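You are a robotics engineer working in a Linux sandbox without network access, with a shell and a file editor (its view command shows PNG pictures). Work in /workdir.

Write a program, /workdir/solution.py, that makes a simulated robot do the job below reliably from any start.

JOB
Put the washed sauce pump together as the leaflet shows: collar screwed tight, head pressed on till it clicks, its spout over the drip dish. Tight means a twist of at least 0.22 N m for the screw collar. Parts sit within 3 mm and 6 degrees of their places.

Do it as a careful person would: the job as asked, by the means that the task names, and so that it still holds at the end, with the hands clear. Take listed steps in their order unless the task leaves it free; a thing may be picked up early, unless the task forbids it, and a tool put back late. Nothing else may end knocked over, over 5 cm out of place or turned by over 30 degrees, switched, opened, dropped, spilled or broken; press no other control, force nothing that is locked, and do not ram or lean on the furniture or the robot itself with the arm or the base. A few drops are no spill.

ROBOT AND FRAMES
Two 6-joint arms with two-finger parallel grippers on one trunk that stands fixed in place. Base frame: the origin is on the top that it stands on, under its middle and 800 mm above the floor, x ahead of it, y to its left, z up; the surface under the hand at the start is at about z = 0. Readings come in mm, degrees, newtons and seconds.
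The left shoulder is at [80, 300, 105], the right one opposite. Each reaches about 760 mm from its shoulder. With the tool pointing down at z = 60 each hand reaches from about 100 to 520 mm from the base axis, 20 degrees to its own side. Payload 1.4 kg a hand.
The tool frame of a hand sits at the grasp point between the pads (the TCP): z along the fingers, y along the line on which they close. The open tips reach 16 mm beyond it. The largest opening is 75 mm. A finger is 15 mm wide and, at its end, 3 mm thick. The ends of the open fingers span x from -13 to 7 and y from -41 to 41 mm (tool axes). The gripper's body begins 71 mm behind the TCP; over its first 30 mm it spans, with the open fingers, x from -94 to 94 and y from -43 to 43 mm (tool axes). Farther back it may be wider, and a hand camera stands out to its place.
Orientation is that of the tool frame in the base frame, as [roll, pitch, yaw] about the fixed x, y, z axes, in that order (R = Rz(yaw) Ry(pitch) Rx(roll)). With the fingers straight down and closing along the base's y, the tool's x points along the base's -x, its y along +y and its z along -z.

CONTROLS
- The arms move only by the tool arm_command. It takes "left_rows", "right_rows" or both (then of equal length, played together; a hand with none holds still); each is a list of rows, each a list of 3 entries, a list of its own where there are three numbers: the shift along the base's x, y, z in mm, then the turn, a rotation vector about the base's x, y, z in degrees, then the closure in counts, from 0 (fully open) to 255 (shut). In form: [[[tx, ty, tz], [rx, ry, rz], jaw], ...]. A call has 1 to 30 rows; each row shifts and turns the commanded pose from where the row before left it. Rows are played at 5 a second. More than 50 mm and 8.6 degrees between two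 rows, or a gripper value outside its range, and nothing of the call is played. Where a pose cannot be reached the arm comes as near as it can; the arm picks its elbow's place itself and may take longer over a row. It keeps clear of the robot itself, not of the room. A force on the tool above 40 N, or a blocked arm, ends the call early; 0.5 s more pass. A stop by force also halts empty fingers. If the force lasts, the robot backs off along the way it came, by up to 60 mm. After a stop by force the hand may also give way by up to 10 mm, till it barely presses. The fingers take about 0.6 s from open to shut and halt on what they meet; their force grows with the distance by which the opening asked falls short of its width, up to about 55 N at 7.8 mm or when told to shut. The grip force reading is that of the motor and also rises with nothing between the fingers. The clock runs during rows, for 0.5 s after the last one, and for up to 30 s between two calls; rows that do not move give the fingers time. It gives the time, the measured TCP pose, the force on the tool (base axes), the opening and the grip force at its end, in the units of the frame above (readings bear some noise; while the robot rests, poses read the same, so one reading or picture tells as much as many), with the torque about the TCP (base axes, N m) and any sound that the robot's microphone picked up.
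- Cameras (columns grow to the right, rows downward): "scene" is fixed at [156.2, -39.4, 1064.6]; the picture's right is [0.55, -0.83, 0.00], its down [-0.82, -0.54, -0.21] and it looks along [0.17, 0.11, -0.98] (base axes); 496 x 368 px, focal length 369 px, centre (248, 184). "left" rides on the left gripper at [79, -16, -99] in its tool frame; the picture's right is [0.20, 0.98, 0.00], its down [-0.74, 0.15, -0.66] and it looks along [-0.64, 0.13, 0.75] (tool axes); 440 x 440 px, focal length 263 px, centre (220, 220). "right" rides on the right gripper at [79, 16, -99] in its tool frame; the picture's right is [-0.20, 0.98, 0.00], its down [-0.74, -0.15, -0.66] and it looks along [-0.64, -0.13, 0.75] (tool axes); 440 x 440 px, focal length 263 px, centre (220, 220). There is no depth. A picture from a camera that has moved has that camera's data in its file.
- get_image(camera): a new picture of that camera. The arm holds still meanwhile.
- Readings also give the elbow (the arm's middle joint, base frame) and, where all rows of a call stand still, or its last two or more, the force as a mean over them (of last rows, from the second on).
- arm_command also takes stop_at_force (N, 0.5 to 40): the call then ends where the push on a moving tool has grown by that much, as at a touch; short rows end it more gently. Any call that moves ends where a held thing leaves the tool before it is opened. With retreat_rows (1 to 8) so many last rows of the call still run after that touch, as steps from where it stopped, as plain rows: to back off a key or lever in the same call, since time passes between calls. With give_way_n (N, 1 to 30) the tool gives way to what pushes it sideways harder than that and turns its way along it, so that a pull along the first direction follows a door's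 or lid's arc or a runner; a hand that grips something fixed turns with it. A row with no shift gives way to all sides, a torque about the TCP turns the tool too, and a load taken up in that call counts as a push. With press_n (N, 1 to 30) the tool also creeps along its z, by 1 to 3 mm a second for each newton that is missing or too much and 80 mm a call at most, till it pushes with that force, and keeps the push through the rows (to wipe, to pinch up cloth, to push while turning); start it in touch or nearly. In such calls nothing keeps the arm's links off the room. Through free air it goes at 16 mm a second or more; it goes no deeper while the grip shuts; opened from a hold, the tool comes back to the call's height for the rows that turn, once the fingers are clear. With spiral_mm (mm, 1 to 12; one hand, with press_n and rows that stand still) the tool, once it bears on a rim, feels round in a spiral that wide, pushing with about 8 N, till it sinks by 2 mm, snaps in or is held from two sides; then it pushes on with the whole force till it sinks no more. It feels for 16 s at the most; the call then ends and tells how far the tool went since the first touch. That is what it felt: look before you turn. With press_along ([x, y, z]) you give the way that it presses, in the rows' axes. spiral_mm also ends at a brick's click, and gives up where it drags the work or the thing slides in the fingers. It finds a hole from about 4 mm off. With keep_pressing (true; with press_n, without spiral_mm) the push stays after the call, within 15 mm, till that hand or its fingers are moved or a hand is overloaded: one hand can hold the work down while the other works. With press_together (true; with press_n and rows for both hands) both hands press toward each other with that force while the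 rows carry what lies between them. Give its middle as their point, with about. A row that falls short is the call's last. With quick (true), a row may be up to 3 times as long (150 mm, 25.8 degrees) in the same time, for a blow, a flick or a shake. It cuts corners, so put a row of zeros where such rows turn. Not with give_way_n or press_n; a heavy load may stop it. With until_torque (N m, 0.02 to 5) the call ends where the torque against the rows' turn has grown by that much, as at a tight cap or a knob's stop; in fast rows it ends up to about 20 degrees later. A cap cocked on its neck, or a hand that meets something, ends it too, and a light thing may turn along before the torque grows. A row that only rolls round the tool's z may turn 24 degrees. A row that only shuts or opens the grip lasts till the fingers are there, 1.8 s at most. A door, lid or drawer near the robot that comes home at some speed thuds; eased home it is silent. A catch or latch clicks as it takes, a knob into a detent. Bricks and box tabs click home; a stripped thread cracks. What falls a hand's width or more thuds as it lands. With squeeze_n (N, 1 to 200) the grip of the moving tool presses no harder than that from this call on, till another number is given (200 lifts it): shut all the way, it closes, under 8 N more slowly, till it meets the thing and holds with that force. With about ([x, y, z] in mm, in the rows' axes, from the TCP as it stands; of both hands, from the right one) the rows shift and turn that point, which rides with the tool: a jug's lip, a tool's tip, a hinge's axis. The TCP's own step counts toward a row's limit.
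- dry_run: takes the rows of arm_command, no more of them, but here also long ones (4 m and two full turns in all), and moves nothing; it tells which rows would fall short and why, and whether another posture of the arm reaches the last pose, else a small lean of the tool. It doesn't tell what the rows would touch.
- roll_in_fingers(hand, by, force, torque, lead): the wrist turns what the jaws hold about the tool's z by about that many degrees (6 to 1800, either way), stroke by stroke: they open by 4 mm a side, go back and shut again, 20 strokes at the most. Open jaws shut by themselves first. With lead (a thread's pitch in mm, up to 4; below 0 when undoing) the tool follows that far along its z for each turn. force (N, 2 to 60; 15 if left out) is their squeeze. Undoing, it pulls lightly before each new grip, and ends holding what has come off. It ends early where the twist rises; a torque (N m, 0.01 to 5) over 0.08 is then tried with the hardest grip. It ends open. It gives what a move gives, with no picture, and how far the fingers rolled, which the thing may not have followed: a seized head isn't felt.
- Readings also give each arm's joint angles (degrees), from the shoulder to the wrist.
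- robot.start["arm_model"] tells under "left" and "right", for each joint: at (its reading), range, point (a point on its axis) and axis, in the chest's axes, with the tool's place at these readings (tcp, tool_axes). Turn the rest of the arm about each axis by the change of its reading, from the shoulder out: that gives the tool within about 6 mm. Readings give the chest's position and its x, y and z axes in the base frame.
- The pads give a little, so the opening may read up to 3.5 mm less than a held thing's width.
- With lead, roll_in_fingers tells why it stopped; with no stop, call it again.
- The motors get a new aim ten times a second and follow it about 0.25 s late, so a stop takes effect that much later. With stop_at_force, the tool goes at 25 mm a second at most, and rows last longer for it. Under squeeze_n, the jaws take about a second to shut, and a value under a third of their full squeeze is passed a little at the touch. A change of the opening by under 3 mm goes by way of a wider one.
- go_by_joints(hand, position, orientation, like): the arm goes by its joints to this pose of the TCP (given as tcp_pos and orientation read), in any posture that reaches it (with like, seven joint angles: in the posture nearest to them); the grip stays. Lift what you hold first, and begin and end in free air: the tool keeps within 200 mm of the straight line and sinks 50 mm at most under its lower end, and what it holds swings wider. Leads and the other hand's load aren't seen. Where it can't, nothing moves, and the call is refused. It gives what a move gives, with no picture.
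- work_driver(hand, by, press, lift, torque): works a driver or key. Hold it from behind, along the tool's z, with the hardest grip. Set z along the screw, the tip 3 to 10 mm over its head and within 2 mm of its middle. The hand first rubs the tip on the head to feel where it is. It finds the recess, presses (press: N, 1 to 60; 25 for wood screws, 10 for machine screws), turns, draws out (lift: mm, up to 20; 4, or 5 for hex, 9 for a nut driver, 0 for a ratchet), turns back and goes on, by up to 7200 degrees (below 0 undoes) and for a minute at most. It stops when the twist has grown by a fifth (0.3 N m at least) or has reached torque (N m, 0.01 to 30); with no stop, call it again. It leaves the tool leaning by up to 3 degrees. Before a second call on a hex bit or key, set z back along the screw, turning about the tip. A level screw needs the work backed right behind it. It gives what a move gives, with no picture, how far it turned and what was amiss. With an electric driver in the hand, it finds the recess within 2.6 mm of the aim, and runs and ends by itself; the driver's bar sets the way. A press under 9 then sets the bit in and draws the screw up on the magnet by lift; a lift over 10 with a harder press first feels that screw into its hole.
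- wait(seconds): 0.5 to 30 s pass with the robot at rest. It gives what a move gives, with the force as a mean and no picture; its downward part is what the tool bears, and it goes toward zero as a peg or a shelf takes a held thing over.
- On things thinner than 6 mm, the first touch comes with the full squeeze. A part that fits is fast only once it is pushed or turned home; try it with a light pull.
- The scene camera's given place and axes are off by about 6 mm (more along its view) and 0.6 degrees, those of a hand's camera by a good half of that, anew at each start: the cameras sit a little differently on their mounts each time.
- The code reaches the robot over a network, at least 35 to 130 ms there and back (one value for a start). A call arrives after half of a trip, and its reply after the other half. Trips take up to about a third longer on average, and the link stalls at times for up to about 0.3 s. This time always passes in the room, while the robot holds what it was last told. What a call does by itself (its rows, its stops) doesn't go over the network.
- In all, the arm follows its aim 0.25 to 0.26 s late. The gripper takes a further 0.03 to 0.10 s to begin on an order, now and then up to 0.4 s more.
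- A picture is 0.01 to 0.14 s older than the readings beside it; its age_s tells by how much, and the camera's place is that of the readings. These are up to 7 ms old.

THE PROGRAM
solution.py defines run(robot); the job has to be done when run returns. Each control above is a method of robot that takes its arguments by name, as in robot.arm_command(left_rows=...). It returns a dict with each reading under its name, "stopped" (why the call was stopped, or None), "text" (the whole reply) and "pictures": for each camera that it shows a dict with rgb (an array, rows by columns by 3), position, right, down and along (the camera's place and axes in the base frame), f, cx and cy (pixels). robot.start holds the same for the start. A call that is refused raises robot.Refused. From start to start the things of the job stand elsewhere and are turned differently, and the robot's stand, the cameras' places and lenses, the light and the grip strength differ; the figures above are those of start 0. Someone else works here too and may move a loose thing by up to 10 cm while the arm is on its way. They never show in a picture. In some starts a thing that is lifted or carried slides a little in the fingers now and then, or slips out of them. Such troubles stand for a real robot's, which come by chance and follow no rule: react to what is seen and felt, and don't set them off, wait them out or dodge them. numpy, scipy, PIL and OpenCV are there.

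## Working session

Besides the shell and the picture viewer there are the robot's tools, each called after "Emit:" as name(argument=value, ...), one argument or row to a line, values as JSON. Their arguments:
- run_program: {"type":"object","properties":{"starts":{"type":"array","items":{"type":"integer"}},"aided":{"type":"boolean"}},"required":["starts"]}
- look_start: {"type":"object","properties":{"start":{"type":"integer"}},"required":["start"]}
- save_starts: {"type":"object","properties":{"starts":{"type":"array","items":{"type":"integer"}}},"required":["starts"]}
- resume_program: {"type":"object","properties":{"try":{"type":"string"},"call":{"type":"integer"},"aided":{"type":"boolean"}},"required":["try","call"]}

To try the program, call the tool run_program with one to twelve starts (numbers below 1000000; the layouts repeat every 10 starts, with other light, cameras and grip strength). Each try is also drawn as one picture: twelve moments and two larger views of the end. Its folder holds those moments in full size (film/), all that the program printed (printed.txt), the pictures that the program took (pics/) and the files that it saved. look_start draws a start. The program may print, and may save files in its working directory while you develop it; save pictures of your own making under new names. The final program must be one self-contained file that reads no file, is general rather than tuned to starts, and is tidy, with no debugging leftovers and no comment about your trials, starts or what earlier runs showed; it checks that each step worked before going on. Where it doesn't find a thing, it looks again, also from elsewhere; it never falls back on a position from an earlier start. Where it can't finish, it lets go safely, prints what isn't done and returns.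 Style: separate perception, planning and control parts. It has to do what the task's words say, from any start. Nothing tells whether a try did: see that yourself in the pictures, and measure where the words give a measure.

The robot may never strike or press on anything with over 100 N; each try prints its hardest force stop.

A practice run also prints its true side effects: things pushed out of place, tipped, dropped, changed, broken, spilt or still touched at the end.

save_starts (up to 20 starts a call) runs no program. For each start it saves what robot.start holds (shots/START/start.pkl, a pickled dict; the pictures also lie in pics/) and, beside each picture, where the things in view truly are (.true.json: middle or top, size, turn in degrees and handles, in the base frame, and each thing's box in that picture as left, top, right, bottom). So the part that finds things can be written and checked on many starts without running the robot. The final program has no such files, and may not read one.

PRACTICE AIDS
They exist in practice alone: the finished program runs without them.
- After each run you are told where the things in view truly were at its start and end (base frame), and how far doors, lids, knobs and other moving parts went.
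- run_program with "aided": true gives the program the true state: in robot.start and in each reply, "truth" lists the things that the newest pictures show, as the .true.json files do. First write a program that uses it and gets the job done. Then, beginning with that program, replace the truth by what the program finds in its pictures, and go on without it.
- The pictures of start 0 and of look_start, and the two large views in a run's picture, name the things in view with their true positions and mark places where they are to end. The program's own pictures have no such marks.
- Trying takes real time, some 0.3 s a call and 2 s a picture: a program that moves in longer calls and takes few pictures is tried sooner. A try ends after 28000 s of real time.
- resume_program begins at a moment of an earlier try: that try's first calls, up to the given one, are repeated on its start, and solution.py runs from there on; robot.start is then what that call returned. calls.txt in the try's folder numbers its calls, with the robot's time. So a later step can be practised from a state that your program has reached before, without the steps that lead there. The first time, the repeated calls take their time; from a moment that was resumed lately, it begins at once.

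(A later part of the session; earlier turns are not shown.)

```bash
cd /workdir; wc -l dev/src/*
```

```text
   207 dev/src/10_base.py
   256 dev/src/20_shapes.py
   214 dev/src/30_picture.py
   228 dev/src/40_belief.py
   252 dev/src/50_find.py
   431 dev/src/60_plan.py
   162 dev/src/70_control.py
   523 dev/src/80_job.py
  2273 total
```

```bash
cd /workdir/dev; cat src/10_base.py src/20_shapes.py
```

```text
"""Puts the sauce pump together: dish, lid, barrel, ball, spring, piston, collar, head.

Lengths are in mm and angles in radians, unless a name or a comment says degrees.
"""
import copy
from contextlib import suppress
from dataclasses import dataclass
from functools import cached_property, lru_cache

import cv2
import numpy as np
from scipy.interpolate import interp1d
from scipy.sparse.csgraph import dijkstra
from scipy.spatial import ConvexHull
from scipy.spatial.distance import cdist
from scipy.spatial.transform import Rotation

cv2.setNumThreads(1)
rad, norm = np.radians, np.linalg.norm
UP = np.array([0.0, 0.0, 1.0])
HANDS = ("left", "right")


class Trouble(Exception):
    """A step did not work out."""


# =====================================================================================
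# Geometry
# =====================================================================================

def spin(axis, angle):
    """Rotation matrices about the x (0), y (1) or z (2) axis."""
    angle = np.asarray(angle, float)
    i, j = (axis + 1) % 3, (axis + 2) % 3
    R = np.zeros(angle.shape + (3, 3))
    R[..., axis, axis] = 1
    R[..., i, i] = R[..., j, j] = np.cos(angle)
    R[..., j, i] = np.sin(angle)
    R[..., i, j] = -R[..., j, i]
    return R


def exp(vector):
    return Rotation.from_rotvec(vector).as_matrix()


def log(R):
    return Rotation.from_matrix(R).as_rotvec()


def unit(v):
    return v / np.maximum(norm(v, axis=-1, keepdims=True), 1e-9)


def skew(v):
    return np.array([[0, -v[2], v[1]], [v[2], 0, -v[0]], [-v[1], v[0], 0]])


def wrap(angle, period=2 * np.pi):
    return (angle + period / 2) % period - period / 2


def swing(a, b):
    """The shortest rotation that takes direction a to direction b."""
    axis = np.cross(a, b)
    return exp(unit(axis) * np.arctan2(norm(axis), a @ b))


class Pose:
    """A rigid motion, or an array of them."""

    def __init__(self, p=(0, 0, 0), R=np.eye(3)):
        self.p, self.R = np.asarray(p, float), np.asarray(R, float)

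    def __matmul__(self, other):
        return Pose(self.p + (self.R @ other.p[..., None])[..., 0], self.R @ other.R)

    def __getitem__(self, i):
        return Pose(self.p[i], self.R[i])

    def __call__(self, points):
        points = np.asarray(points, float)
        return points @ np.swapaxes(self.R, -1, -2) + (self.p[..., None, :] if points.ndim > 1 else self.p)

    def local(self, points):
        return (points - self.p) @ self.R

    def inv(self):
        back = np.swapaxes(self.R, -1, -2)
        return Pose(-(back @ self.p[..., None])[..., 0], back)

    def moved(self, shift):
        return Pose(self.p + shift, self.R)

    def nudged(self, twist):
        return Pose(self.p + twist[:3], exp(twist[3:]) @ self.R)

    def twist_from(self, other):
        return np.r_[self.p - other.p, log(self.R @ other.R.T)]

    @property
    def axis(self):
        return self.R[..., 2]

    @property
    def yaw(self):
        return np.arctan2(self.R[1, 0], self.R[0, 0])


def standing(x, y, z, yaw=0.0):
    return Pose((x, y, z), spin(2, yaw))


def carry_twist(arm):
    """Turns a twist about one point into the same twist about a point `arm` away."""
    A = np.eye(6)
    A[:3, 3:] = -skew(arm)
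    return A


def spread(shift, turn_degrees):
    """Covariance of a pose, from standard deviations along and about the axes."""
    return np.diag(np.r_[np.ones(3) * shift, np.ones(3) * rad(turn_degrees)] ** 2)


# =====================================================================================
# The arms: joints count from an upright upper arm, right-handed about z, y, y, y, z, x
# =====================================================================================

ARM_BASE = {"left": np.array([60.0, 300, 105]), "right": np.array([60.0, -300, 105])}
JOINT_AXES = (2, 1, 1, 1, 2, 0)
LINKS = np.array([[20, 0, 0], [0, 0, 264], [245, 0, 60], [74, 0, 0], [0, 0, 0], [166.25, 0, -44]])
JOINT_LOW = rad([-148, -88, -66, -88, -88, -118])
JOINT_HIGH = rad([148, 118, 85, 88, 88, 118])
FULL_OPENING = 75.0


def camera_mount(hand):
    side = 1 if hand == "left" else -1
    right, along = unit(np.array([[0.203 * side, 0.979, 0], [-0.642, 0.133 * side, 0.755]]))
    down = unit(np.cross(along, right))
    return Pose((79, -16 * side, -99), np.c_[np.cross(down, along), down, along])


MOUNT = {hand: camera_mount(hand) for hand in HANDS}


def chain(hand, q, links=LINKS):
    """The joints' points and axes, and the pose of the tool."""
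    q = np.asarray(q)
    p, R = np.broadcast_to(ARM_BASE[hand], q.shape[:-1] + (3,)), np.eye(3)
    points, axes = [], []
    for j, axis in enumerate(JOINT_AXES):
        R = R @ spin(axis, q[..., j])
        points.append(p)
        axes.append(R[..., axis])
        p = p + R @ links[j]
    return np.stack(points, -2), np.stack(axes, -2), Pose(p, R @ spin(1, np.pi / 2))


def forward(hand, q):
    return chain(hand, q)[2]


def inverse(hand, tool):
    """Joint angles for tool poses, and their room to the nearest limit (below 0: out of reach)."""
    wrist = tool.p - tool.R @ np.array([-LINKS[5, 2], 0, LINKS[5, 0]]) - ARM_BASE[hand]
    turn = np.arctan2(wrist[..., 1], wrist[..., 0])
    M = spin(2, -turn) @ tool.R @ spin(1, -np.pi / 2)
    pitch = np.arctan2(-M[..., 2, 0], M[..., 0, 0])
    out = np.hypot(wrist[..., 0], wrist[..., 1]) - LINKS[0, 0] - LINKS[3, 0] * np.cos(pitch)
    up = wrist[..., 2] + LINKS[3, 0] * np.sin(pitch)
    upper, fore = LINKS[1, 2], norm(LINKS[2])
    bend = np.arccos(np.clip((out ** 2 + up ** 2 - upper ** 2 - fore ** 2) / (2 * upper * fore), -1, 1))
    shoulder = np.arctan2(out, up) - np.arctan2(fore * np.sin(bend), upper + fore * np.cos(bend))
    elbow = bend - np.arctan2(LINKS[2, 0], LINKS[2, 2])
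    q = np.stack([turn, shoulder, elbow, pitch - shoulder - elbow, np.arcsin(np.clip(M[..., 1, 0], -1, 1)),
                  np.arctan2(-M[..., 1, 2], M[..., 1, 1])], -1)
    return q, np.minimum(q - JOINT_LOW, JOINT_HIGH - q).min(-1)


def wrist_reach(hand, q):
    """How far the wrist stands out from the arm's upright axis. Near 0, a small move may swing the whole arm."""
    wrist = chain(hand, q)[0][..., 4, :] - ARM_BASE[hand]
    return wrist[..., 0] * np.cos(q[..., 0]) + wrist[..., 1] * np.sin(q[..., 0])


def gravity_torques(points, axes, tool):
    """What the arm's own weight asks of each joint, in N m."""
    centres = np.array([(points[1] + points[2]) / 2, (points[2] + points[3]) / 2, (points[3] + points[4]) / 2,
                        points[4], points[4] + 75 * tool.axis])
    weights = np.array([14.4, 9.6, 4.6, 3.9, 6.9])
    moments = [weights[max(j - 1, 0):] @ (centres[max(j - 1, 0):] - points[j]) for j in range(6)]
    return (np.cross(moments, -UP) * axes).sum(1) / 1000


def tool_axes(heading, lean):
    """Fingers down, the camera behind them as seen along `heading`; a lean below 0 lowers the camera."""
    return spin(2, heading) @ spin(1, np.pi + np.asarray(lean))


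def read_joints(reply, hand):
    """Joint angles from the tool's pose, which is read more finely than they are."""
    R = Rotation.from_euler("xyz", reply[hand + "_orientation"], degrees=True).as_matrix()
    return inverse(hand, Pose(reply[hand + "_tcp_pos"], R))[0]



# =====================================================================================
# Models of the things: edges that show in pictures, and solids that hide and collide
# =====================================================================================

class Block:
    """The convex solid around some corners."""

    def __init__(self, corners):
        planes = np.unique(ConvexHull(corners).equations.round(6), axis=0)
        self.normals, self.offsets = planes[:, :3], planes[:, 3]
        corners = np.array(corners, float)
        self.cloud = np.unique((corners[:, None] + corners).reshape(-1, 3) / 2, axis=0)

    def distance(self, points):
        return (points @ self.normals.T + self.offsets).max(-1)

    def crossing(self, points, rays, margin):
        """Where rays from the points enter and leave the solid, in ray lengths."""
        rate = rays @ self.normals.T
        rate = np.where(np.abs(rate) < 1e-9, 1e-9, rate)
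        t = (margin - points @ self.normals.T - self.offsets) / rate
        return np.where(rate < 0, t, -np.inf).max(-1), np.where(rate > 0, t, np.inf).min(-1)


class Drum:
    """An upright cylinder."""

    def __init__(self, radius, low, high, at):
        self.radius, self.low, self.high, self.at = radius, low, high, np.asarray(at, float)
        rim = radius * spin(2, rad(np.arange(0, 360, 30)))[:, :, 0] + (*at, 0)
        self.cloud = np.vstack([rim + z * UP for z in np.linspace(low, high, 2 + int((high - low) / 30))])

    def distance(self, points):
        side = norm(points[..., :2] - self.at, axis=-1) - self.radius
        end = np.maximum(self.low - points[..., 2], points[..., 2] - self.high)
        return np.where((side > 0) & (end > 0), np.hypot(side, end), np.maximum(side, end))

    def crossing(self, points, rays, margin):
        rays = np.where(np.abs(rays) < 1e-9, 1e-9, rays)
        out = points[:, :2] - self.at
        a, b = (rays[:, :2] ** 2).sum(1), (out * rays[:, :2]).sum(1)
        root = np.sqrt(np.maximum(b * b - a * ((out ** 2).sum(1) - (self.radius + margin) ** 2), 0))
        ends = (np.array([[self.low - margin], [self.high + margin]]) - points[:, 2]) / rays[:, 2]
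        return np.maximum((-b - root) / a, ends.min(0)), np.minimum((root - b) / a, ends.max(0))


class Shape:
    """A thing in its own frame, whose origin is the middle of its underside.

    An edge is its points, its directions, and whether the picture is brighter to its left.
    """

    def __init__(self):
        self.edges, self.tubes, self.bulges, self.wires, self.solids = [], [], [], [], []

    def line(self, a, b, step=3.0, bright_left=False):
        a, b = np.array(a, float), np.array(b, float)
        count = max(2, round(norm(b - a) / step))
        self.edges.append((a + np.outer((np.arange(count) + 0.5) / count, b - a), np.tile(unit(b - a), (count, 1)),
                           bright_left))
        return self

    def rectangle(self, width, depth, z, at=(0, 0), trim=0.0, step=4.0, bright=None):
        """`bright` may name the side, "inside" or "outside", that is the brighter."""
        corners = [np.array([at[0] + x * width / 2, at[1] + y * depth / 2, z])
                   for x, y in ((1, 1), (-1, 1), (-1, -1), (1, -1))][::-1 if bright == "outside" else 1]
        for a, b in zip(corners, corners[1:] + corners[:1]):
            self.line(a + trim * unit(b - a), b - trim * unit(b - a), step, bright is not None)
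        return self

    def ring(self, radius, z, at=(0, 0)):
        turns = spin(2, np.linspace(0, 2 * np.pi, int(np.clip(2.4 * radius, 16, 48)), endpoint=False))
        self.edges.append((radius * turns[:, :, 0] + (*at, z), turns[:, :, 1], False))
        return self

    def tube(self, a, b, radius, bright=False):
        self.tubes.append((np.array(a, float), np.array(b, float), radius, bright))
        return self

    def wire(self, path, radius):
        self.wires.append((path, unit(np.gradient(path, axis=0)), radius))
        return self

    def bulge(self, *profile, core=(0, 0)):
        """A convex body whose skin lies, by (radius, height) pairs, round an axis or a rectangular core."""
        ring = spin(2, rad(np.arange(5, 360, 10)))[:, :, 0]
        self.bulges.append(np.vstack([radius * ring + np.sign(ring) * (*core, 0) + z * UP for radius, z in profile]))
        if not any(core):
            self.solids.append(Block(np.vstack([0.97 * radius * ring[::3] + z * UP for radius, z in profile])))
        return self

    def box(self, width, depth, low, high, at=(0, 0), chamfer=0.0):
        self.solids.append(Block([(at[0] + x * (width / 2 - cut), at[1] + y * (depth / 2 - chamfer + cut), z)
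                                  for x in (1, -1) for y in (1, -1) for z in (low, high) for cut in {0, chamfer}]))
        return self

    def drum(self, radius, low, high, at=(0, 0)):
        self.solids.append(Drum(radius, low, high, at))
        return self

    def column(self, radius, low, high):
        return self.drum(radius, low, high).tube(low * UP, high * UP, radius)

    def pipe(self, a, b, radius):
        across = 0.65 * radius * np.array([(1, 1, 0), (1, -1, 0), (-1, 1, 0), (-1, -1, 0)])
        across = across @ swing(UP, unit(np.subtract(b, a))).T
        self.solids.append(Block(np.vstack([a + across, b + across])))
        return self.tube(a, b, radius)

    def outline(self, eye):
        """Points on the edges as seen from `eye`, their directions, their edges, and which are bright to the left."""
        edges = [(points, along, bright and unit(eye - points[0])[2] > 0.5) for points, along, bright in self.edges]
        for a, b, radius, bright in self.tubes:
            along, count = unit(b - a), max(2, int(norm(b - a) / 2.5))
            out = eye - a - along * ((eye - a) @ along)
            near, middle = radius / norm(out), a + np.outer((np.arange(count) + 0.5) / count, b - a)
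            for s in (1, -1) * int(near < 1):
                side = near * unit(out) + s * np.sqrt(1 - near ** 2) * np.cross(along, unit(out))
                edges.append((middle + radius * side, np.tile(s * along, (count, 1)), bright))
        for path, along, radius in self.wires:
            apart = np.abs(np.subtract.outer(range(len(path)), range(len(path)))) > 2
            for s in (1, -1):
                points = path + s * radius * unit(np.cross(along, eye - path))
                crossed = cdist(unit(points - eye), unit(path - eye)) * norm(eye - path.mean(0)) < 2 * radius
                clear = ~(crossed & apart).any(1)
                edges.append((points[clear], along[clear], False))
        for skin in self.bulges:
            view = (skin - eye) @ swing(UP, unit(skin.mean(0) - eye))
            rim = ConvexHull(view[:, :2] / view[:, 2:]).vertices
            rim = np.r_[rim, rim[0]]
            way = np.cumsum(norm(np.diff(view[rim, :2], axis=0, prepend=view[rim[:1], :2]), axis=1))
            points = interp1d(way, skin[rim], axis=0)(np.linspace(0, way[-1], int(12 + way[-1] / 4), endpoint=False))
            edges.append((points, unit(np.roll(points, -1, 0) - np.roll(points, 1, 0)), False))
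        points, tangents, bright = zip(*edges)
        owner = np.repeat(np.arange(len(edges)), list(map(len, points)))
        return np.vstack(points), np.vstack(tangents), owner, np.array(bright)[owner]

    def hides(self, points, eye, margin):
        hidden = np.zeros(len(points), bool)
        for solid in self.solids:
            enter, leave = solid.crossing(points, eye - points, margin)
            hidden |= (leave > np.maximum(enter, 0)) & (enter < 1)
        return hidden

    def distance(self, points):
        return np.min([solid.distance(points) for solid in self.solids], 0)

    @cached_property
    def cloud(self):
        return np.vstack([solid.cloud for solid in self.solids])

    @cached_property
    def middle(self):
        return (self.cloud.min(0) + self.cloud.max(0)) / 2

    @cached_property
    def extent(self):
        return norm(self.cloud - self.middle, axis=1).max()


CLOTH_Z, BOARD_Z, BOARD_SIZE, HEAD_PEG = 48.0, 54.0, 250.0, (-98, -22, 16)
PAN_AT, PAN_TOP, POCKET_AT, PLATE_TOP = (0, 32.0), 100.0, (0, -52.4), 14.5
LABEL = np.array([(-40.2, -14, 42.3), (40.2, -14, 42.3), (40.2, -14, 80), (-40.2, -14, 80)])
LID_PLATE, NECK_TOP = 12.7, 29.0
BARREL_LENGTH, FLANGE, STEM_TOP, HEAD_MOUTH = 88.0, 3.0, 74.5, 4.6


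def plate_shape():
    shape = Shape().box(BOARD_SIZE, BOARD_SIZE, 0, 6)
    return shape.rectangle(BOARD_SIZE, BOARD_SIZE, 6, step=7).rectangle(BOARD_SIZE, BOARD_SIZE, 0, step=9)


def board_shape():
    shape = plate_shape()
    shape.rectangle(41, 41, 36, (92, 85)).ring(14.2, 36, (92, 85)).box(41, 41, 6, 36, (92, 85))
    shape.drum(6, 6, 12, (35, -25)).drum(7, 6, 9, (90, -25)).box(8, 22, 6, 20, (-60, -22))
    return shape.drum(11, 6, 15, HEAD_PEG[:2]).drum(4, 15, 24, HEAD_PEG[:2])


def stand_shape():
    shape = Shape().rectangle(111.7, 92, PAN_TOP, PAN_AT, 4, bright="inside")
    shape.rectangle(103.9, 84.2, PAN_TOP, PAN_AT, 2, bright="outside")
    shape.box(111.7, 92, 0, PAN_TOP, PAN_AT, 4).box(124, 167, 0, PLATE_TOP)
    shape.rectangle(124, 167, PLATE_TOP, trim=8, step=6).rectangle(72, 50, PLATE_TOP, POCKET_AT, 3)
    for a, b in zip(LABEL, np.roll(LABEL, 1, 0)):
        shape.line(a, b)
    for x in (-51.85, 51.85):
        for y in (PAN_AT[1] - 42, PAN_AT[1] + 42):
            shape.tube((x, y, PLATE_TOP), (x, y, PAN_TOP), 4)
    return shape


def coil_shape(phase):
    """The spring's wire, which shows from near by."""
    windings = np.linspace(0, 7, 170)
    heights = np.interp(windings, (0, 0.8, 6.2, 7), (0.6, 1.1, 38.9, 39.4))
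    return Shape().wire(8.4 * spin(2, phase + 2 * np.pi * windings)[:, :, 0] + np.outer(heights, UP), 0.8)


def dish_shape():
    shape = Shape().box(67.6, 47.8, 2, 19, chamfer=5.5)
    shape.bulge((4.6, 0), (7.7, 3.3), (8, 20), (7.7, 20.7), (7, 21), core=(26.2, 16.4))
    for s in (1, -1):
        shape.tube((-26, 23.3 * s, 20), (26, 23.3 * s, 20), 0.85, bright=True)
        shape.tube((33.2 * s, -16, 20), (33.2 * s, 16, 20), 0.85, bright=True)
    return shape


BOARD_PLATE = plate_shape()
SHAPES = {
    "board": board_shape(),
    "stand": stand_shape(),
    "dish": dish_shape(),
    "lid": Shape().rectangle(116, 96, LID_PLATE).box(116, 96, LID_PLATE - 3, LID_PLATE).box(102, 82, 0, LID_PLATE)
    .ring(19.4, NECK_TOP).ring(13.8, NECK_TOP).column(19.4, LID_PLATE, NECK_TOP),
    "barrel": Shape().ring(18.65, BARREL_LENGTH).ring(10.15, BARREL_LENGTH)
    .drum(18.65, BARREL_LENGTH - FLANGE, BARREL_LENGTH).drum(12, 0, 8).column(13.65, 8, BARREL_LENGTH - FLANGE),
    "ball": Shape().bulge(*[(7.05 * np.cos(a), 7 + 7.05 * np.sin(a)) for a in rad(np.arange(-80, 90, 20))]),
    "spring": Shape().ring(9.3, 39).ring(9.3, 1).column(9.3, 0, 39),
    "piston": Shape().bulge((4.85, 13), (4.85, STEM_TOP - 1.2), (4.1, STEM_TOP))
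    .column(9.5, 0, 13).ring(9.5, 13).ring(9.5, 0),
    "collar": Shape().ring(26.15, 19.6).ring(5.7, 19.6).ring(26.15, 0).column(26.15, 0, 19.6),
    "head": Shape().bulge((13.8, 16.9), (18.2, 21.5), (19.5, 27.9), (18.6, 30), (11, 32.3), (3, 33))
    .column(13.8, HEAD_MOUTH, 16.9).ring(13.8, HEAD_MOUTH)
    .pipe((0, -17, 21), (0, -64.6, 21), 4.85).pipe((0, -70.1, 18.3), (0, -81.9, 5.4), 4.85),
}

CLOSE_UPS = {"spring": [coil_shape(phase) for phase in rad(np.arange(0, 360, 30))]}
LYING = {name: Pose((-length / 2, 0, height), spin(1, rad(90 - slope))) for name, length, height, slope in
         (("barrel", 88, 13.4, 3.4), ("spring", 40, 9.2, 0), ("piston", 75, 10.3, -4.1))}


def finger_outline(gap):
    """The edges of both fingers, in the tool's frame."""
    corners = np.array([(-53, 1.7, -42), (-10.4, 0, 13.7), (7.3, 0, 18.6), (6.3, 2.9, 14.6), (7.3, 6.7, -11.5),
                        (8.4, 23.5, -55)]) + (0, gap / 2, 0)
    shape = Shape()
    for side in (1, -1):
        ends = corners[0 if gap > 40 else 2:] * (1, side, 1)
        for a, b in zip(ends, ends[1:]):
            shape.line(a + 0.15 * (b - a), a + 0.85 * (b - a), 2.0)
    return shape


@lru_cache(maxsize=None)
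def gripper_shape(gap):
    """The bulk of the gripper and its camera, in the tool's frame."""
    shape = Shape().box(110, gap + 50, -100, -56, (-40, 0)).drum(36, -210, -100, (-44, 0))
    levels = [(18, 5, 7.3, 1), (14, -10.4, 7.3, 3), (-11.5, -30, 7.5, 6.7), (-56, -63, 8.4, 23.5)]
    for side in (1, -1):
        for piece in (levels[:3], levels[2:]):
            shape.solids.append(Block([(x, side * (gap / 2 + y), z) for z, far, near, thick in piece
                                       for x in (far, near) for y in (0, thick)]))
    return shape
```

```bash
cd /workdir/dev; cat src/30_picture.py src/40_belief.py
```

```text
# =====================================================================================
# Perception: edges in pictures
# =====================================================================================

PACKING = np.float32(200)


def packed(image):
    """The image in half the memory."""
    return np.round(image * PACKING).astype(np.int16)


def sample(image, pixels):
    """The values of an image, packed or not, at pixel positions of shape (a, b, 2)."""
    values = cv2.remap(image, np.ascontiguousarray(pixels, np.float32), None, cv2.INTER_LINEAR)
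    return values / PACKING if image.dtype == np.int16 else values


def doubled(normals):
    """Directions with their angle doubled, so that both senses of an edge count the same."""
    return np.stack([normals[..., 0] ** 2 - normals[..., 1] ** 2, 2 * normals[..., 0] * normals[..., 1]], -1)


def signature(normals, bright_left):
    """What a picture's field of edges holds where an edge with these normals lies."""
    sided = 0.5 * bright_left[:, None]
    return np.hstack([(1 - sided) * doubled(normals), -sided * normals]).astype(np.float32)


def blueness(rgb):
    """About 0.4 on the board, 0 on anything grey and below -0.4 on red, whatever the colour cast."""
    red, green, blue = cv2.GaussianBlur(rgb.astype(np.float32), (0, 0), 0.7).transpose(2, 0, 1)
    tint = (green + blue - 2 * red) / (green + blue + 30)
    return tint - np.median(tint[np.abs(tint) < 0.18])


@dataclass
class Shot:
    """A picture as it came, with the arms' readings at the time."""
    camera: str
    data: dict
    joints: dict
    gaps: dict

    def picture(self):
        return Picture(self.camera, self.data, self.data["rgb"])

    def board_picture(self):
        """A picture in which nothing shows but the board's blue."""
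        blue = np.clip(blueness(self.data["rgb"]) / 0.14 - 1, 0, 1)
        return Picture(self.camera, self.data, np.dstack([60 + 120 * blue] * 3))


class Picture:
    """A camera's picture, with what is needed to find edges in it."""

    def __init__(self, camera, data, rgb):
        self.camera, self.rgb, self.f = camera, rgb, data["f"]
        self.centre = np.array([data["cx"], data["cy"]]) - 0.5
        vivid = np.clip(3 * rgb.astype(np.float32) - 2 * rgb.mean(-1, np.float32, keepdims=True), 0, 400)
        tone = cv2.GaussianBlur((vivid / 255) ** 0.6 * 255, (0, 0), 0.7)
        gx, gy = (cv2.Sobel(tone, cv2.CV_32F, *d, scale=1 / 8) for d in ((1, 0), (0, 1)))
        xx, yy, xy = (gx ** 2).mean(-1), (gy ** 2).mean(-1), (gx * gy).mean(-1)
        strength = np.sqrt((xx + yy + np.hypot(xx - yy, 2 * xy)) / 2)
        self.faint = float(np.clip(2.2 * np.percentile(strength, 20), 1.2, 4.0))
        angle = np.arctan2(2 * xy, xx - yy) / 2
        across = np.dstack([np.cos(angle), np.sin(angle)])
        grid = np.indices(strength.shape, np.float32)[::-1].transpose(1, 2, 0)
        crest = (strength >= sample(strength, grid + across)) & (strength > sample(strength, grid - across))
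        weight = crest * strength ** 2 / (strength ** 2 + (1.6 * self.faint) ** 2)
        brighter = across * np.sign(across[..., 0] * gx.sum(-1) + across[..., 1] * gy.sum(-1))[..., None]
        self.gx, self.gy = packed(gx), packed(gy)
        self.crests = packed(np.dstack([doubled(across), brighter]) * weight[..., None])

    def likeness(self, look):
        """How much each pixel has of one of the looks that tell the things apart, from 0 to 1."""
        blue, grey = blueness(self.rgb), self.rgb.mean(-1, np.float32)
        light, plain = grey / np.percentile(grey, 95), np.clip(2 - np.abs(blue) / 0.13, 0, 1)
        glint = cv2.morphologyEx(light, cv2.MORPH_TOPHAT, np.ones((5, 5), np.uint8))
        return {"plain": plain, "red": np.clip(-blue / 0.25 - 1, 0, 1),
                "dark": plain * np.clip(3 - light / 0.2, 0, 1), "white": plain * np.clip(light / 0.2 - 2, 0, 1),
                "glinting": np.clip(cv2.GaussianBlur(glint * plain, (0, 0), 1.8) / 0.07, 0, 1)}[look]

    @lru_cache(maxsize=6)
    def field(self, blur):
        """Thin edges, as doubled directions and as directions to their brighter side, smeared to peak at about 1."""
        return cv2.GaussianBlur(self.crests * np.float32(2.4 * blur / PACKING), (0, 0), blur)

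    def project(self, local):
        """Pixels of points in the camera's frame."""
        return local[..., :2] / np.maximum(local[..., 2:], 1) * self.f + self.centre

    def inside(self, local, border=3):
        height, width = self.rgb.shape[:2]
        pixels = self.project(local)
        return (local[..., 2] > 25) & (pixels > border).all(-1) & (pixels < (width - border, height - border)).all(-1)

    def normals(self, local, tangents):
        along = unit(self.project(local + 0.1 * tangents) - self.project(local))
        return np.stack([-along[..., 1], along[..., 0]], -1)

    def nearest_edges(self, pixels, normals, bright_left, reach):
        """How far along each normal the best edge lies, and whether there is one."""
        steps = np.arange(-reach - 0.5, reach + 0.6, 0.5)
        track = pixels[:, None] + normals[:, None] * steps[:, None]
        gx, gy = sample(self.gx, track), sample(self.gy, track)
        nx, ny = normals[:, :1, None], normals[:, 1:, None]
        rise = gx * nx + gy * ny
        across, along = np.sqrt((rise ** 2).mean(-1)), np.sqrt(((gy * nx - gx * ny) ** 2).mean(-1))
        before, here, after = across[:, :-2], across[:, 1:-1], across[:, 2:]
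        peak = (here >= before) & (here > after) & (here > self.faint) & (here > 1.8 * along[:, 1:-1])
        peak &= ~bright_left[:, None] | (rise[:, 1:-1].sum(-1) < 0)
        merit = peak * np.sqrt(np.minimum(here, 12)) * np.exp(-0.5 * (steps[1:-1] / (0.6 * reach)) ** 2)
        best = np.arange(len(pixels)), merit.argmax(1)
        bend = np.minimum(before[best] - 2 * here[best] + after[best], -1e-6)
        found = merit[best] > 0
        return found * (steps[1:-1][best[1]] + 0.25 * (before[best] - after[best]) / bend), found


@dataclass
class Match:
    """How a thing lies in a picture, as a twist from where it was expected."""
    twist: np.ndarray
    information: np.ndarray
    pull: np.ndarray
    support: float
    pinned: float
    count: int

    def surpasses(self, support):
        """Whether more of the outline fits than chance would add to that share."""
        return self.support > support + 1.5 / self.count ** 0.8


class Outline:
    """The edge points of a thing that a camera should see. Twists turn them about `pivot`, else about its origin."""

    def __init__(self, picture, camera, shape, pose, blockers, pivot=None):
        self.picture, self.camera, self.pivot = picture, camera, pose.p if pivot is None else pivot
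        eye = pose.local(camera.p)
        points, tangents, edge, bright_left = shape.outline(eye)
        local = camera.local(pose(points))
        way = np.cumsum(np.minimum(norm(np.diff(picture.project(local), axis=0, prepend=0), axis=1), 1.5))
        seen = (np.diff(way // 1.5, prepend=-1) > 0) & picture.inside(local) & ~shape.hides(points, eye, -0.4)
        for other, at, margin in blockers:
            if seen.any():
                seen[seen] = ~other.hides(at.local(pose(points[seen])), at.local(camera.p), margin)
        self.points, self.tangents = pose(points[seen]) - self.pivot, tangents[seen] @ pose.R.T
        self.edge, self.bright_left = edge[seen], bright_left[seen]

    def __len__(self):
        return len(self.points)

    def place(self, twist):
        """Pixels, normals and depths, and how the pixels move with a further twist."""
        pose = Pose(self.pivot).nudged(twist)
        arm = self.points @ pose.R.T
        local = self.camera.local(arm + pose.p)
        normals = self.picture.normals(local, self.tangents @ pose.R.T @ self.camera.R)
        depth = np.maximum(local[:, 2], 1)
        slope = np.concatenate([np.broadcast_to(np.eye(2), (len(arm), 2, 2)),
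                                -local[:, :2, None] / depth[:, None, None]], 2)
        slope = slope @ self.camera.R.T * (self.picture.f / depth)[:, None, None]
        motion = np.concatenate([slope, np.cross(arm[:, None], slope)], 2)
        return self.picture.project(local), normals, depth, motion

    def edges(self, twist, reach):
        """For each point: its normal, how it moves along it, how far off the picture's edge is, and its weight."""
        pixels, normals, depth, motion = self.place(twist)
        offset, found = self.picture.nearest_edges(pixels, normals, self.bright_left, reach)
        sharing = np.minimum(np.bincount(self.edge)[self.edge], 14)
        trust = found / (0.5 ** 2 + sharing * (0.2 ** 2 + (0.15 * self.picture.f / depth) ** 2))
        return normals, np.einsum("ni,nij->nj", normals, motion), offset, trust


def search_twist(outlines, root):
    """The twist, within a spread of root @ root.T, that lays the outlines best on their pictures' edges."""
    stride = max(1, sum(map(len, outlines)) // (70 + 40 * len(outlines)))
    placed = [[values[::stride] for values in outline.place(np.zeros(6))] for outline in outlines]
    across = np.vstack([np.einsum("ni,nij->nj", normals, motion) for _, normals, _, motion in placed]) @ root
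    _, sizes, modes = np.linalg.svd(across / np.sqrt(len(across)), full_matrices=False)
    modes, sizes = root @ modes[sizes > 0.5].T, sizes[sizes > 0.5]
    if not len(sizes):
        return np.zeros(6)
    random, count = np.random.default_rng(0), int(np.clip(12 * np.prod(np.maximum(sizes, 1)), 200, 4000))
    guesses = np.vstack([0 * sizes, 1.3 * random.standard_normal((count, len(sizes)))])
    for blur, keep, step in ((2.5, 24, 1.5), (1.5, 10, 0.7), (0.9, 1, 0)):
        merit = -0.008 * (guesses ** 2).sum(1)
        for outline, (pixels, normals, _, motion) in zip(outlines, placed):
            moved = pixels[:, None] + (motion @ modes @ guesses.T).transpose(0, 2, 1)
            wanted = signature(normals, outline.bright_left[::stride])
            merit += np.einsum("nkc,nc->k", sample(outline.picture.field(blur), moved), wanted) / len(across)
        best = guesses[np.argsort(-merit)[:keep]]
        jitter = random.standard_normal((25 * keep, len(sizes))) * np.minimum(step / sizes, 0.7)
        guesses = np.vstack([best, np.repeat(best, 25, 0) + jitter])
    return modes @ best[0]


def fit_outlines(outlines, covariance, tolerance=0.9):
    """Lays one thing's outlines on their pictures' edges, given the spread of where the thing may be."""
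    values, vectors = np.linalg.eigh(covariance)
    root = vectors * np.sqrt(np.maximum(values, 1e-12))
    twist = search_twist(outlines, root)
    for reach in (3.0, 2.0, 1.5 * tolerance / 0.9):
        normals, J, offset, trust = map(np.concatenate, zip(*(outline.edges(twist, reach) for outline in outlines)))
        wanted = offset + J @ twist
        for _ in range(3):
            weight = trust / (1 + ((wanted - J @ twist) / (0.35 * reach)) ** 2)
            information, pull = J.T @ (J * weight[:, None]), J.T @ (weight * wanted)
            twist = root @ np.linalg.solve(np.eye(6) + root.T @ information @ root, root.T @ pull)
    good = (trust > 0) & (np.abs(wanted - J @ twist) < tolerance)
    return Match(twist, information, pull, good.mean(), np.linalg.eigvalsh(normals[good].T @ normals[good])[0], len(good))


# =====================================================================================
# Perception: one Kalman filter for the arms' errors, the cameras and the things
# =====================================================================================

OFFSET, SAG, WANDER, BASE, TIP = (slice(6 * i, 6 * i + 6) for i in range(5))
WANDER_SIZE = rad([0.15, 0.12, 0.12, 0.15, 0.15, 0.15])
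ARM_DOUBT = np.r_[rad([1.6] * 6), rad([0.01, 0.15, 0.2, 0.5, 0.5, 0.5]), WANDER_SIZE,
                  [2.0] * 3, rad([0.2] * 3), [0.7] * 3, rad([0.2] * 3)]


class Belief:
    """A tree of frames with their joint uncertainty. A hand's frame is its true tool pose."""

    def __init__(self, joints, scene_camera):
        self.joints, self.gaps = dict(joints), dict.fromkeys(HANDS, FULL_OPENING)
        self.value, self.slot, self.parent, self.P = {}, {}, {}, np.zeros((0, 0))
        for hand in HANDS:
            self.put(hand, np.zeros(len(ARM_DOUBT)), np.diag(ARM_DOUBT ** 2))
            self.put(hand + " camera", MOUNT[hand], spread(2.7, 0.3), hand)
        self.put("scene camera", scene_camera, spread((6, 6, 10), 0.65))

    def put(self, name, value, covariance, parent=None):
        """Sets a frame anew, relative to its parent."""
        if name not in self.slot:
            self.slot[name] = slice(len(self.P), len(self.P) + len(covariance))
            self.P = np.pad(self.P, (0, len(covariance)))
        slot = self.slot[name]
        self.P[slot], self.P[:, slot] = 0, 0
        self.P[slot, slot] = covariance
        self.value[name], self.parent[name] = value, parent

    def drop(self, name):
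        self.value.pop(name, None)

    def things(self):
        return [name for name in SHAPES if name in self.value and self.root(name) in self.value]

    def root(self, name):
        """The hand that carries a frame, else the thing that it rests on in the end."""
        return name if self.parent[name] is None else self.root(self.parent[name])

    def tool(self, hand, q):
        """The true tool pose at these readings, and how it depends on the arm's errors."""
        errors = self.value[hand]
        load = gravity_torques(*chain(hand, q))
        points, axes, tool = chain(hand, q + errors[OFFSET] + errors[SAG] * load + errors[WANDER])
        by_joint = np.vstack([np.cross(axes, tool.p - points).T, axes.T])
        J = np.hstack([by_joint, by_joint * load, by_joint, carry_twist(tool.p - ARM_BASE[hand]),
                       np.kron(np.eye(2), tool.R)])
        return tool.nudged(J[:, BASE] @ errors[BASE] + J[:, TIP] @ errors[TIP]), J

    def frame(self, name):
        """A frame's pose, and its twist for a change of the state."""
        if name is None:
            return Pose(), np.zeros((6, len(self.P)))
        above, J = self.frame(self.parent[name])
        if name in HANDS:
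            pose, J[:, self.slot[name]] = self.tool(name, self.joints[name])
            return pose, J
        pose = above @ self.value[name]
        J = carry_twist(pose.p - above.p) @ J
        J[:, self.slot[name]] += np.kron(np.eye(2), above.R)
        return pose, J

    def pose(self, name):
        return self.frame(name)[0]

    def relative(self, name, other):
        """Both poses, and the twist of the first against the second for a change of the state."""
        (pose, J), (base, J_base) = self.frame(name), self.frame(other)
        return pose, base, J - carry_twist(pose.p - base.p) @ J_base

    def doubt(self, name, other, point=(0, 0, 0)):
        """The covariance of a point of one frame against another frame."""
        pose, _, J = self.relative(name, other)
        J = carry_twist(pose.R @ point) @ J
        return J @ self.P @ J.T

    def readings_for(self, hand, tool):
        """The joint readings at which the tool truly has this pose."""
        q = inverse(hand, tool)[0]
        for _ in range(4):
            q = inverse(hand, forward(hand, q).nudged(tool.twist_from(self.tool(hand, q)[0])))[0]
        return q

    def learn(self, J, information, pull):
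        PJ = self.P @ J.T
        gain = PJ @ np.linalg.inv(np.eye(len(J)) + information @ J @ PJ)
        change = gain @ pull
        self.P -= gain @ information @ PJ.T
        self.P = (self.P + self.P.T) / 2
        for name, value in self.value.items():
            step = change[self.slot[name]]
            self.value[name] = value.nudged(step) if isinstance(value, Pose) else value + step

    def measure(self, J, errors, deviations):
        weights = 1 / np.asarray(deviations, float) ** 2
        self.learn(np.atleast_2d(J), np.diag(weights), weights * errors)

    def loosen(self, name, covariance, point=(0, 0, 0)):
        """Allows for a thing having moved about one of its points."""
        A = carry_twist(-self.value[name].R @ point)
        self.P[self.slot[name], self.slot[name]] += A @ covariance @ A.T

    def attach(self, name, parent):
        """From now on the frame moves with that parent."""
        pose, above, J = self.relative(name, parent)
        F = np.eye(len(self.P))
        F[self.slot[name]] = np.kron(np.eye(2), above.R.T) @ J
        self.P = F @ self.P @ F.T
        self.value[name], self.parent[name] = above.inv() @ pose, parent

    def clasp(self, name, hand, point, squared):
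        """The pads have centred a point of the thing between them, and laid the `squared` axes of it parallel."""
        self.attach(name, hand)
        self.loosen(name, spread((0.6, 3, 0.4), (3, 1, 3) if squared else 1), point)
        held, J = self.value[name], np.zeros((6, len(self.P)))
        J[:, self.slot[name]] = carry_twist(held.R @ point)
        self.measure(J[1], -held(point)[1], [0.35])
        for axis in squared:
            direction = self.value[name].R[:, axis]
            self.measure(np.cross(direction, (0, 1, 0)) @ J[3:], -direction[1], [rad(0.7)])

    def arm_moved(self, hand, q):
        """New readings: the part of the joints' error that wanders fades with the way gone."""
        way = np.abs(q - self.joints[hand])
        kept = np.exp(-way.max() / rad(60) - np.minimum(way / rad(6), 0.25))
        slots = np.arange(len(self.P))[self.slot[hand]][WANDER]
        self.value[hand][WANDER] *= kept
        self.P[slots] *= kept[:, None]
        self.P[:, slots] *= kept
        self.P[slots, slots] += (1 - kept ** 2) * WANDER_SIZE ** 2
        self.joints[hand] = q

    def read(self, joints, gaps):
        for hand in HANDS:
            self.arm_moved(hand, joints[hand])
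        self.gaps = dict(gaps)

    def blockers(self, camera, but=None):
        """All that can hide something from a camera, each with a margin for its doubt."""
        found = [(SHAPES[name], self.pose(name), -0.4) for name in self.things() if name != but]
        for hand in HANDS:
            found.append((gripper_shape(round(self.gaps[hand])), self.pose(hand), 1.0 if hand == camera else 5.0))
            if hand != camera:
                found += [(LINK_SHAPE, pose, 0.0) for pose in link_poses(hand, self.joints[hand])]
        return found

    def see_fingers(self, picture):
        hand = picture.camera
        tool, camera, J = self.relative(hand, hand + " camera")
        held = [(SHAPES[name], self.pose(name), 1.5) for name in self.things() if self.root(name) == hand]
        outline = Outline(picture, camera, finger_outline(self.gaps[hand]), tool, held)
        if len(outline) > 20:
            match = fit_outlines([outline], J @ self.P @ J.T)
            if match.support > 0.6:
                self.learn(J, match.information / 2, match.pull / 2)

    def see_board_roughly(self, picture):
        """Updates loosely from a picture of the board's blue alone. Gives the number of edge points that fit."""
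        pose, camera, J = self.relative("board", picture.camera + " camera")
        outline = Outline(picture, camera, BOARD_PLATE, pose, self.blockers(picture.camera, "board"))
        if len(outline) < 40:
            return 0
        match = fit_outlines([outline], J @ self.P @ J.T, 1.5)
        if match.support < 0.3 or match.pinned < 6:
            return 0
        self.learn(J, match.information / 20, match.pull / 20)
        return match.support * match.count

    def matches(self, picture, names, *doubts):
        """How the things, moved as one with the first, fit the picture under each of the state's covariances.

        Gives nothing if too little of them is in view.
        """
        pose, camera, J = self.relative(names[0], picture.camera + " camera")
        shown = [name for name in names if picture.inside(camera.local(self.pose(name)(SHAPES[name].middle)), -150)]
        outlines = [Outline(picture, camera, SHAPES[name], self.pose(name), self.blockers(picture.camera, name), pose.p)
                    for name in shown]
        if sum(map(len, outlines)) < 12:
            return []
        choices = [[outline for outline in outlines if len(outline)]]
        if names[0] in CLOSE_UPS and norm(pose.p - camera.p) < 200:
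            blockers = self.blockers(picture.camera, names[0])
            choices = [[Outline(picture, camera, shape, pose, blockers)] for shape in CLOSE_UPS[names[0]]]
        return [max((fit_outlines(outlines, J @ P @ J.T) for outlines in choices), key=lambda match: match.support)
                for P in doubts]

    def follow(self, picture, name, upset):
        """Takes it that a thing has been upset, with all that rests on it, if the picture clearly speaks for that."""
        upset_belief = copy.deepcopy(self)
        upset_belief.loosen(name, *upset)
        names = [name] + [thing for thing in self.things() if thing != name and self.root(thing) == name]
        with suppress(ValueError):
            match, rival = self.matches(picture, names, self.P, upset_belief.P)
            if rival.surpasses(max(match.support + 0.1, 0.6)) and rival.pinned > 2.5:
                self.P = upset_belief.P
                self.learn(self.relative(name, picture.camera + " camera")[2], rival.information / 4, rival.pull / 4)

    def see(self, picture, name):
        """Updates from how a thing lies in the picture, near where it is thought to be.

        Gives the match, False if the thing is not there, and None if too little of it is in view to tell.
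        """
        for match in self.matches(picture, [name], self.P):
            if not match.surpasses(0.5):
                return False
            if match.pinned > 2.5:
                self.learn(self.relative(name, picture.camera + " camera")[2], match.information, match.pull)
                return match
        return None

    def look(self, picture, upsets=None):
        """Updates from a picture, the big things first. `upsets` tells how some of them may have been moved."""
        for name, upset in (upsets or {}).items():
            self.follow(picture, name, upset)
        return {name: self.see(picture, name) for name in sorted(self.things(), key=lambda name: -SHAPES[name].extent)}


LINK_SHAPE = Shape().drum(48, -30, 280)


def link_poses(hand, q):
    """Frames along the upper arm and the forearm."""
    points = chain(hand, q)[0]
    return [Pose(a, swing(UP, unit(b - a))) for a, b in ((points[1], points[2]), (points[2], points[4]))]
```

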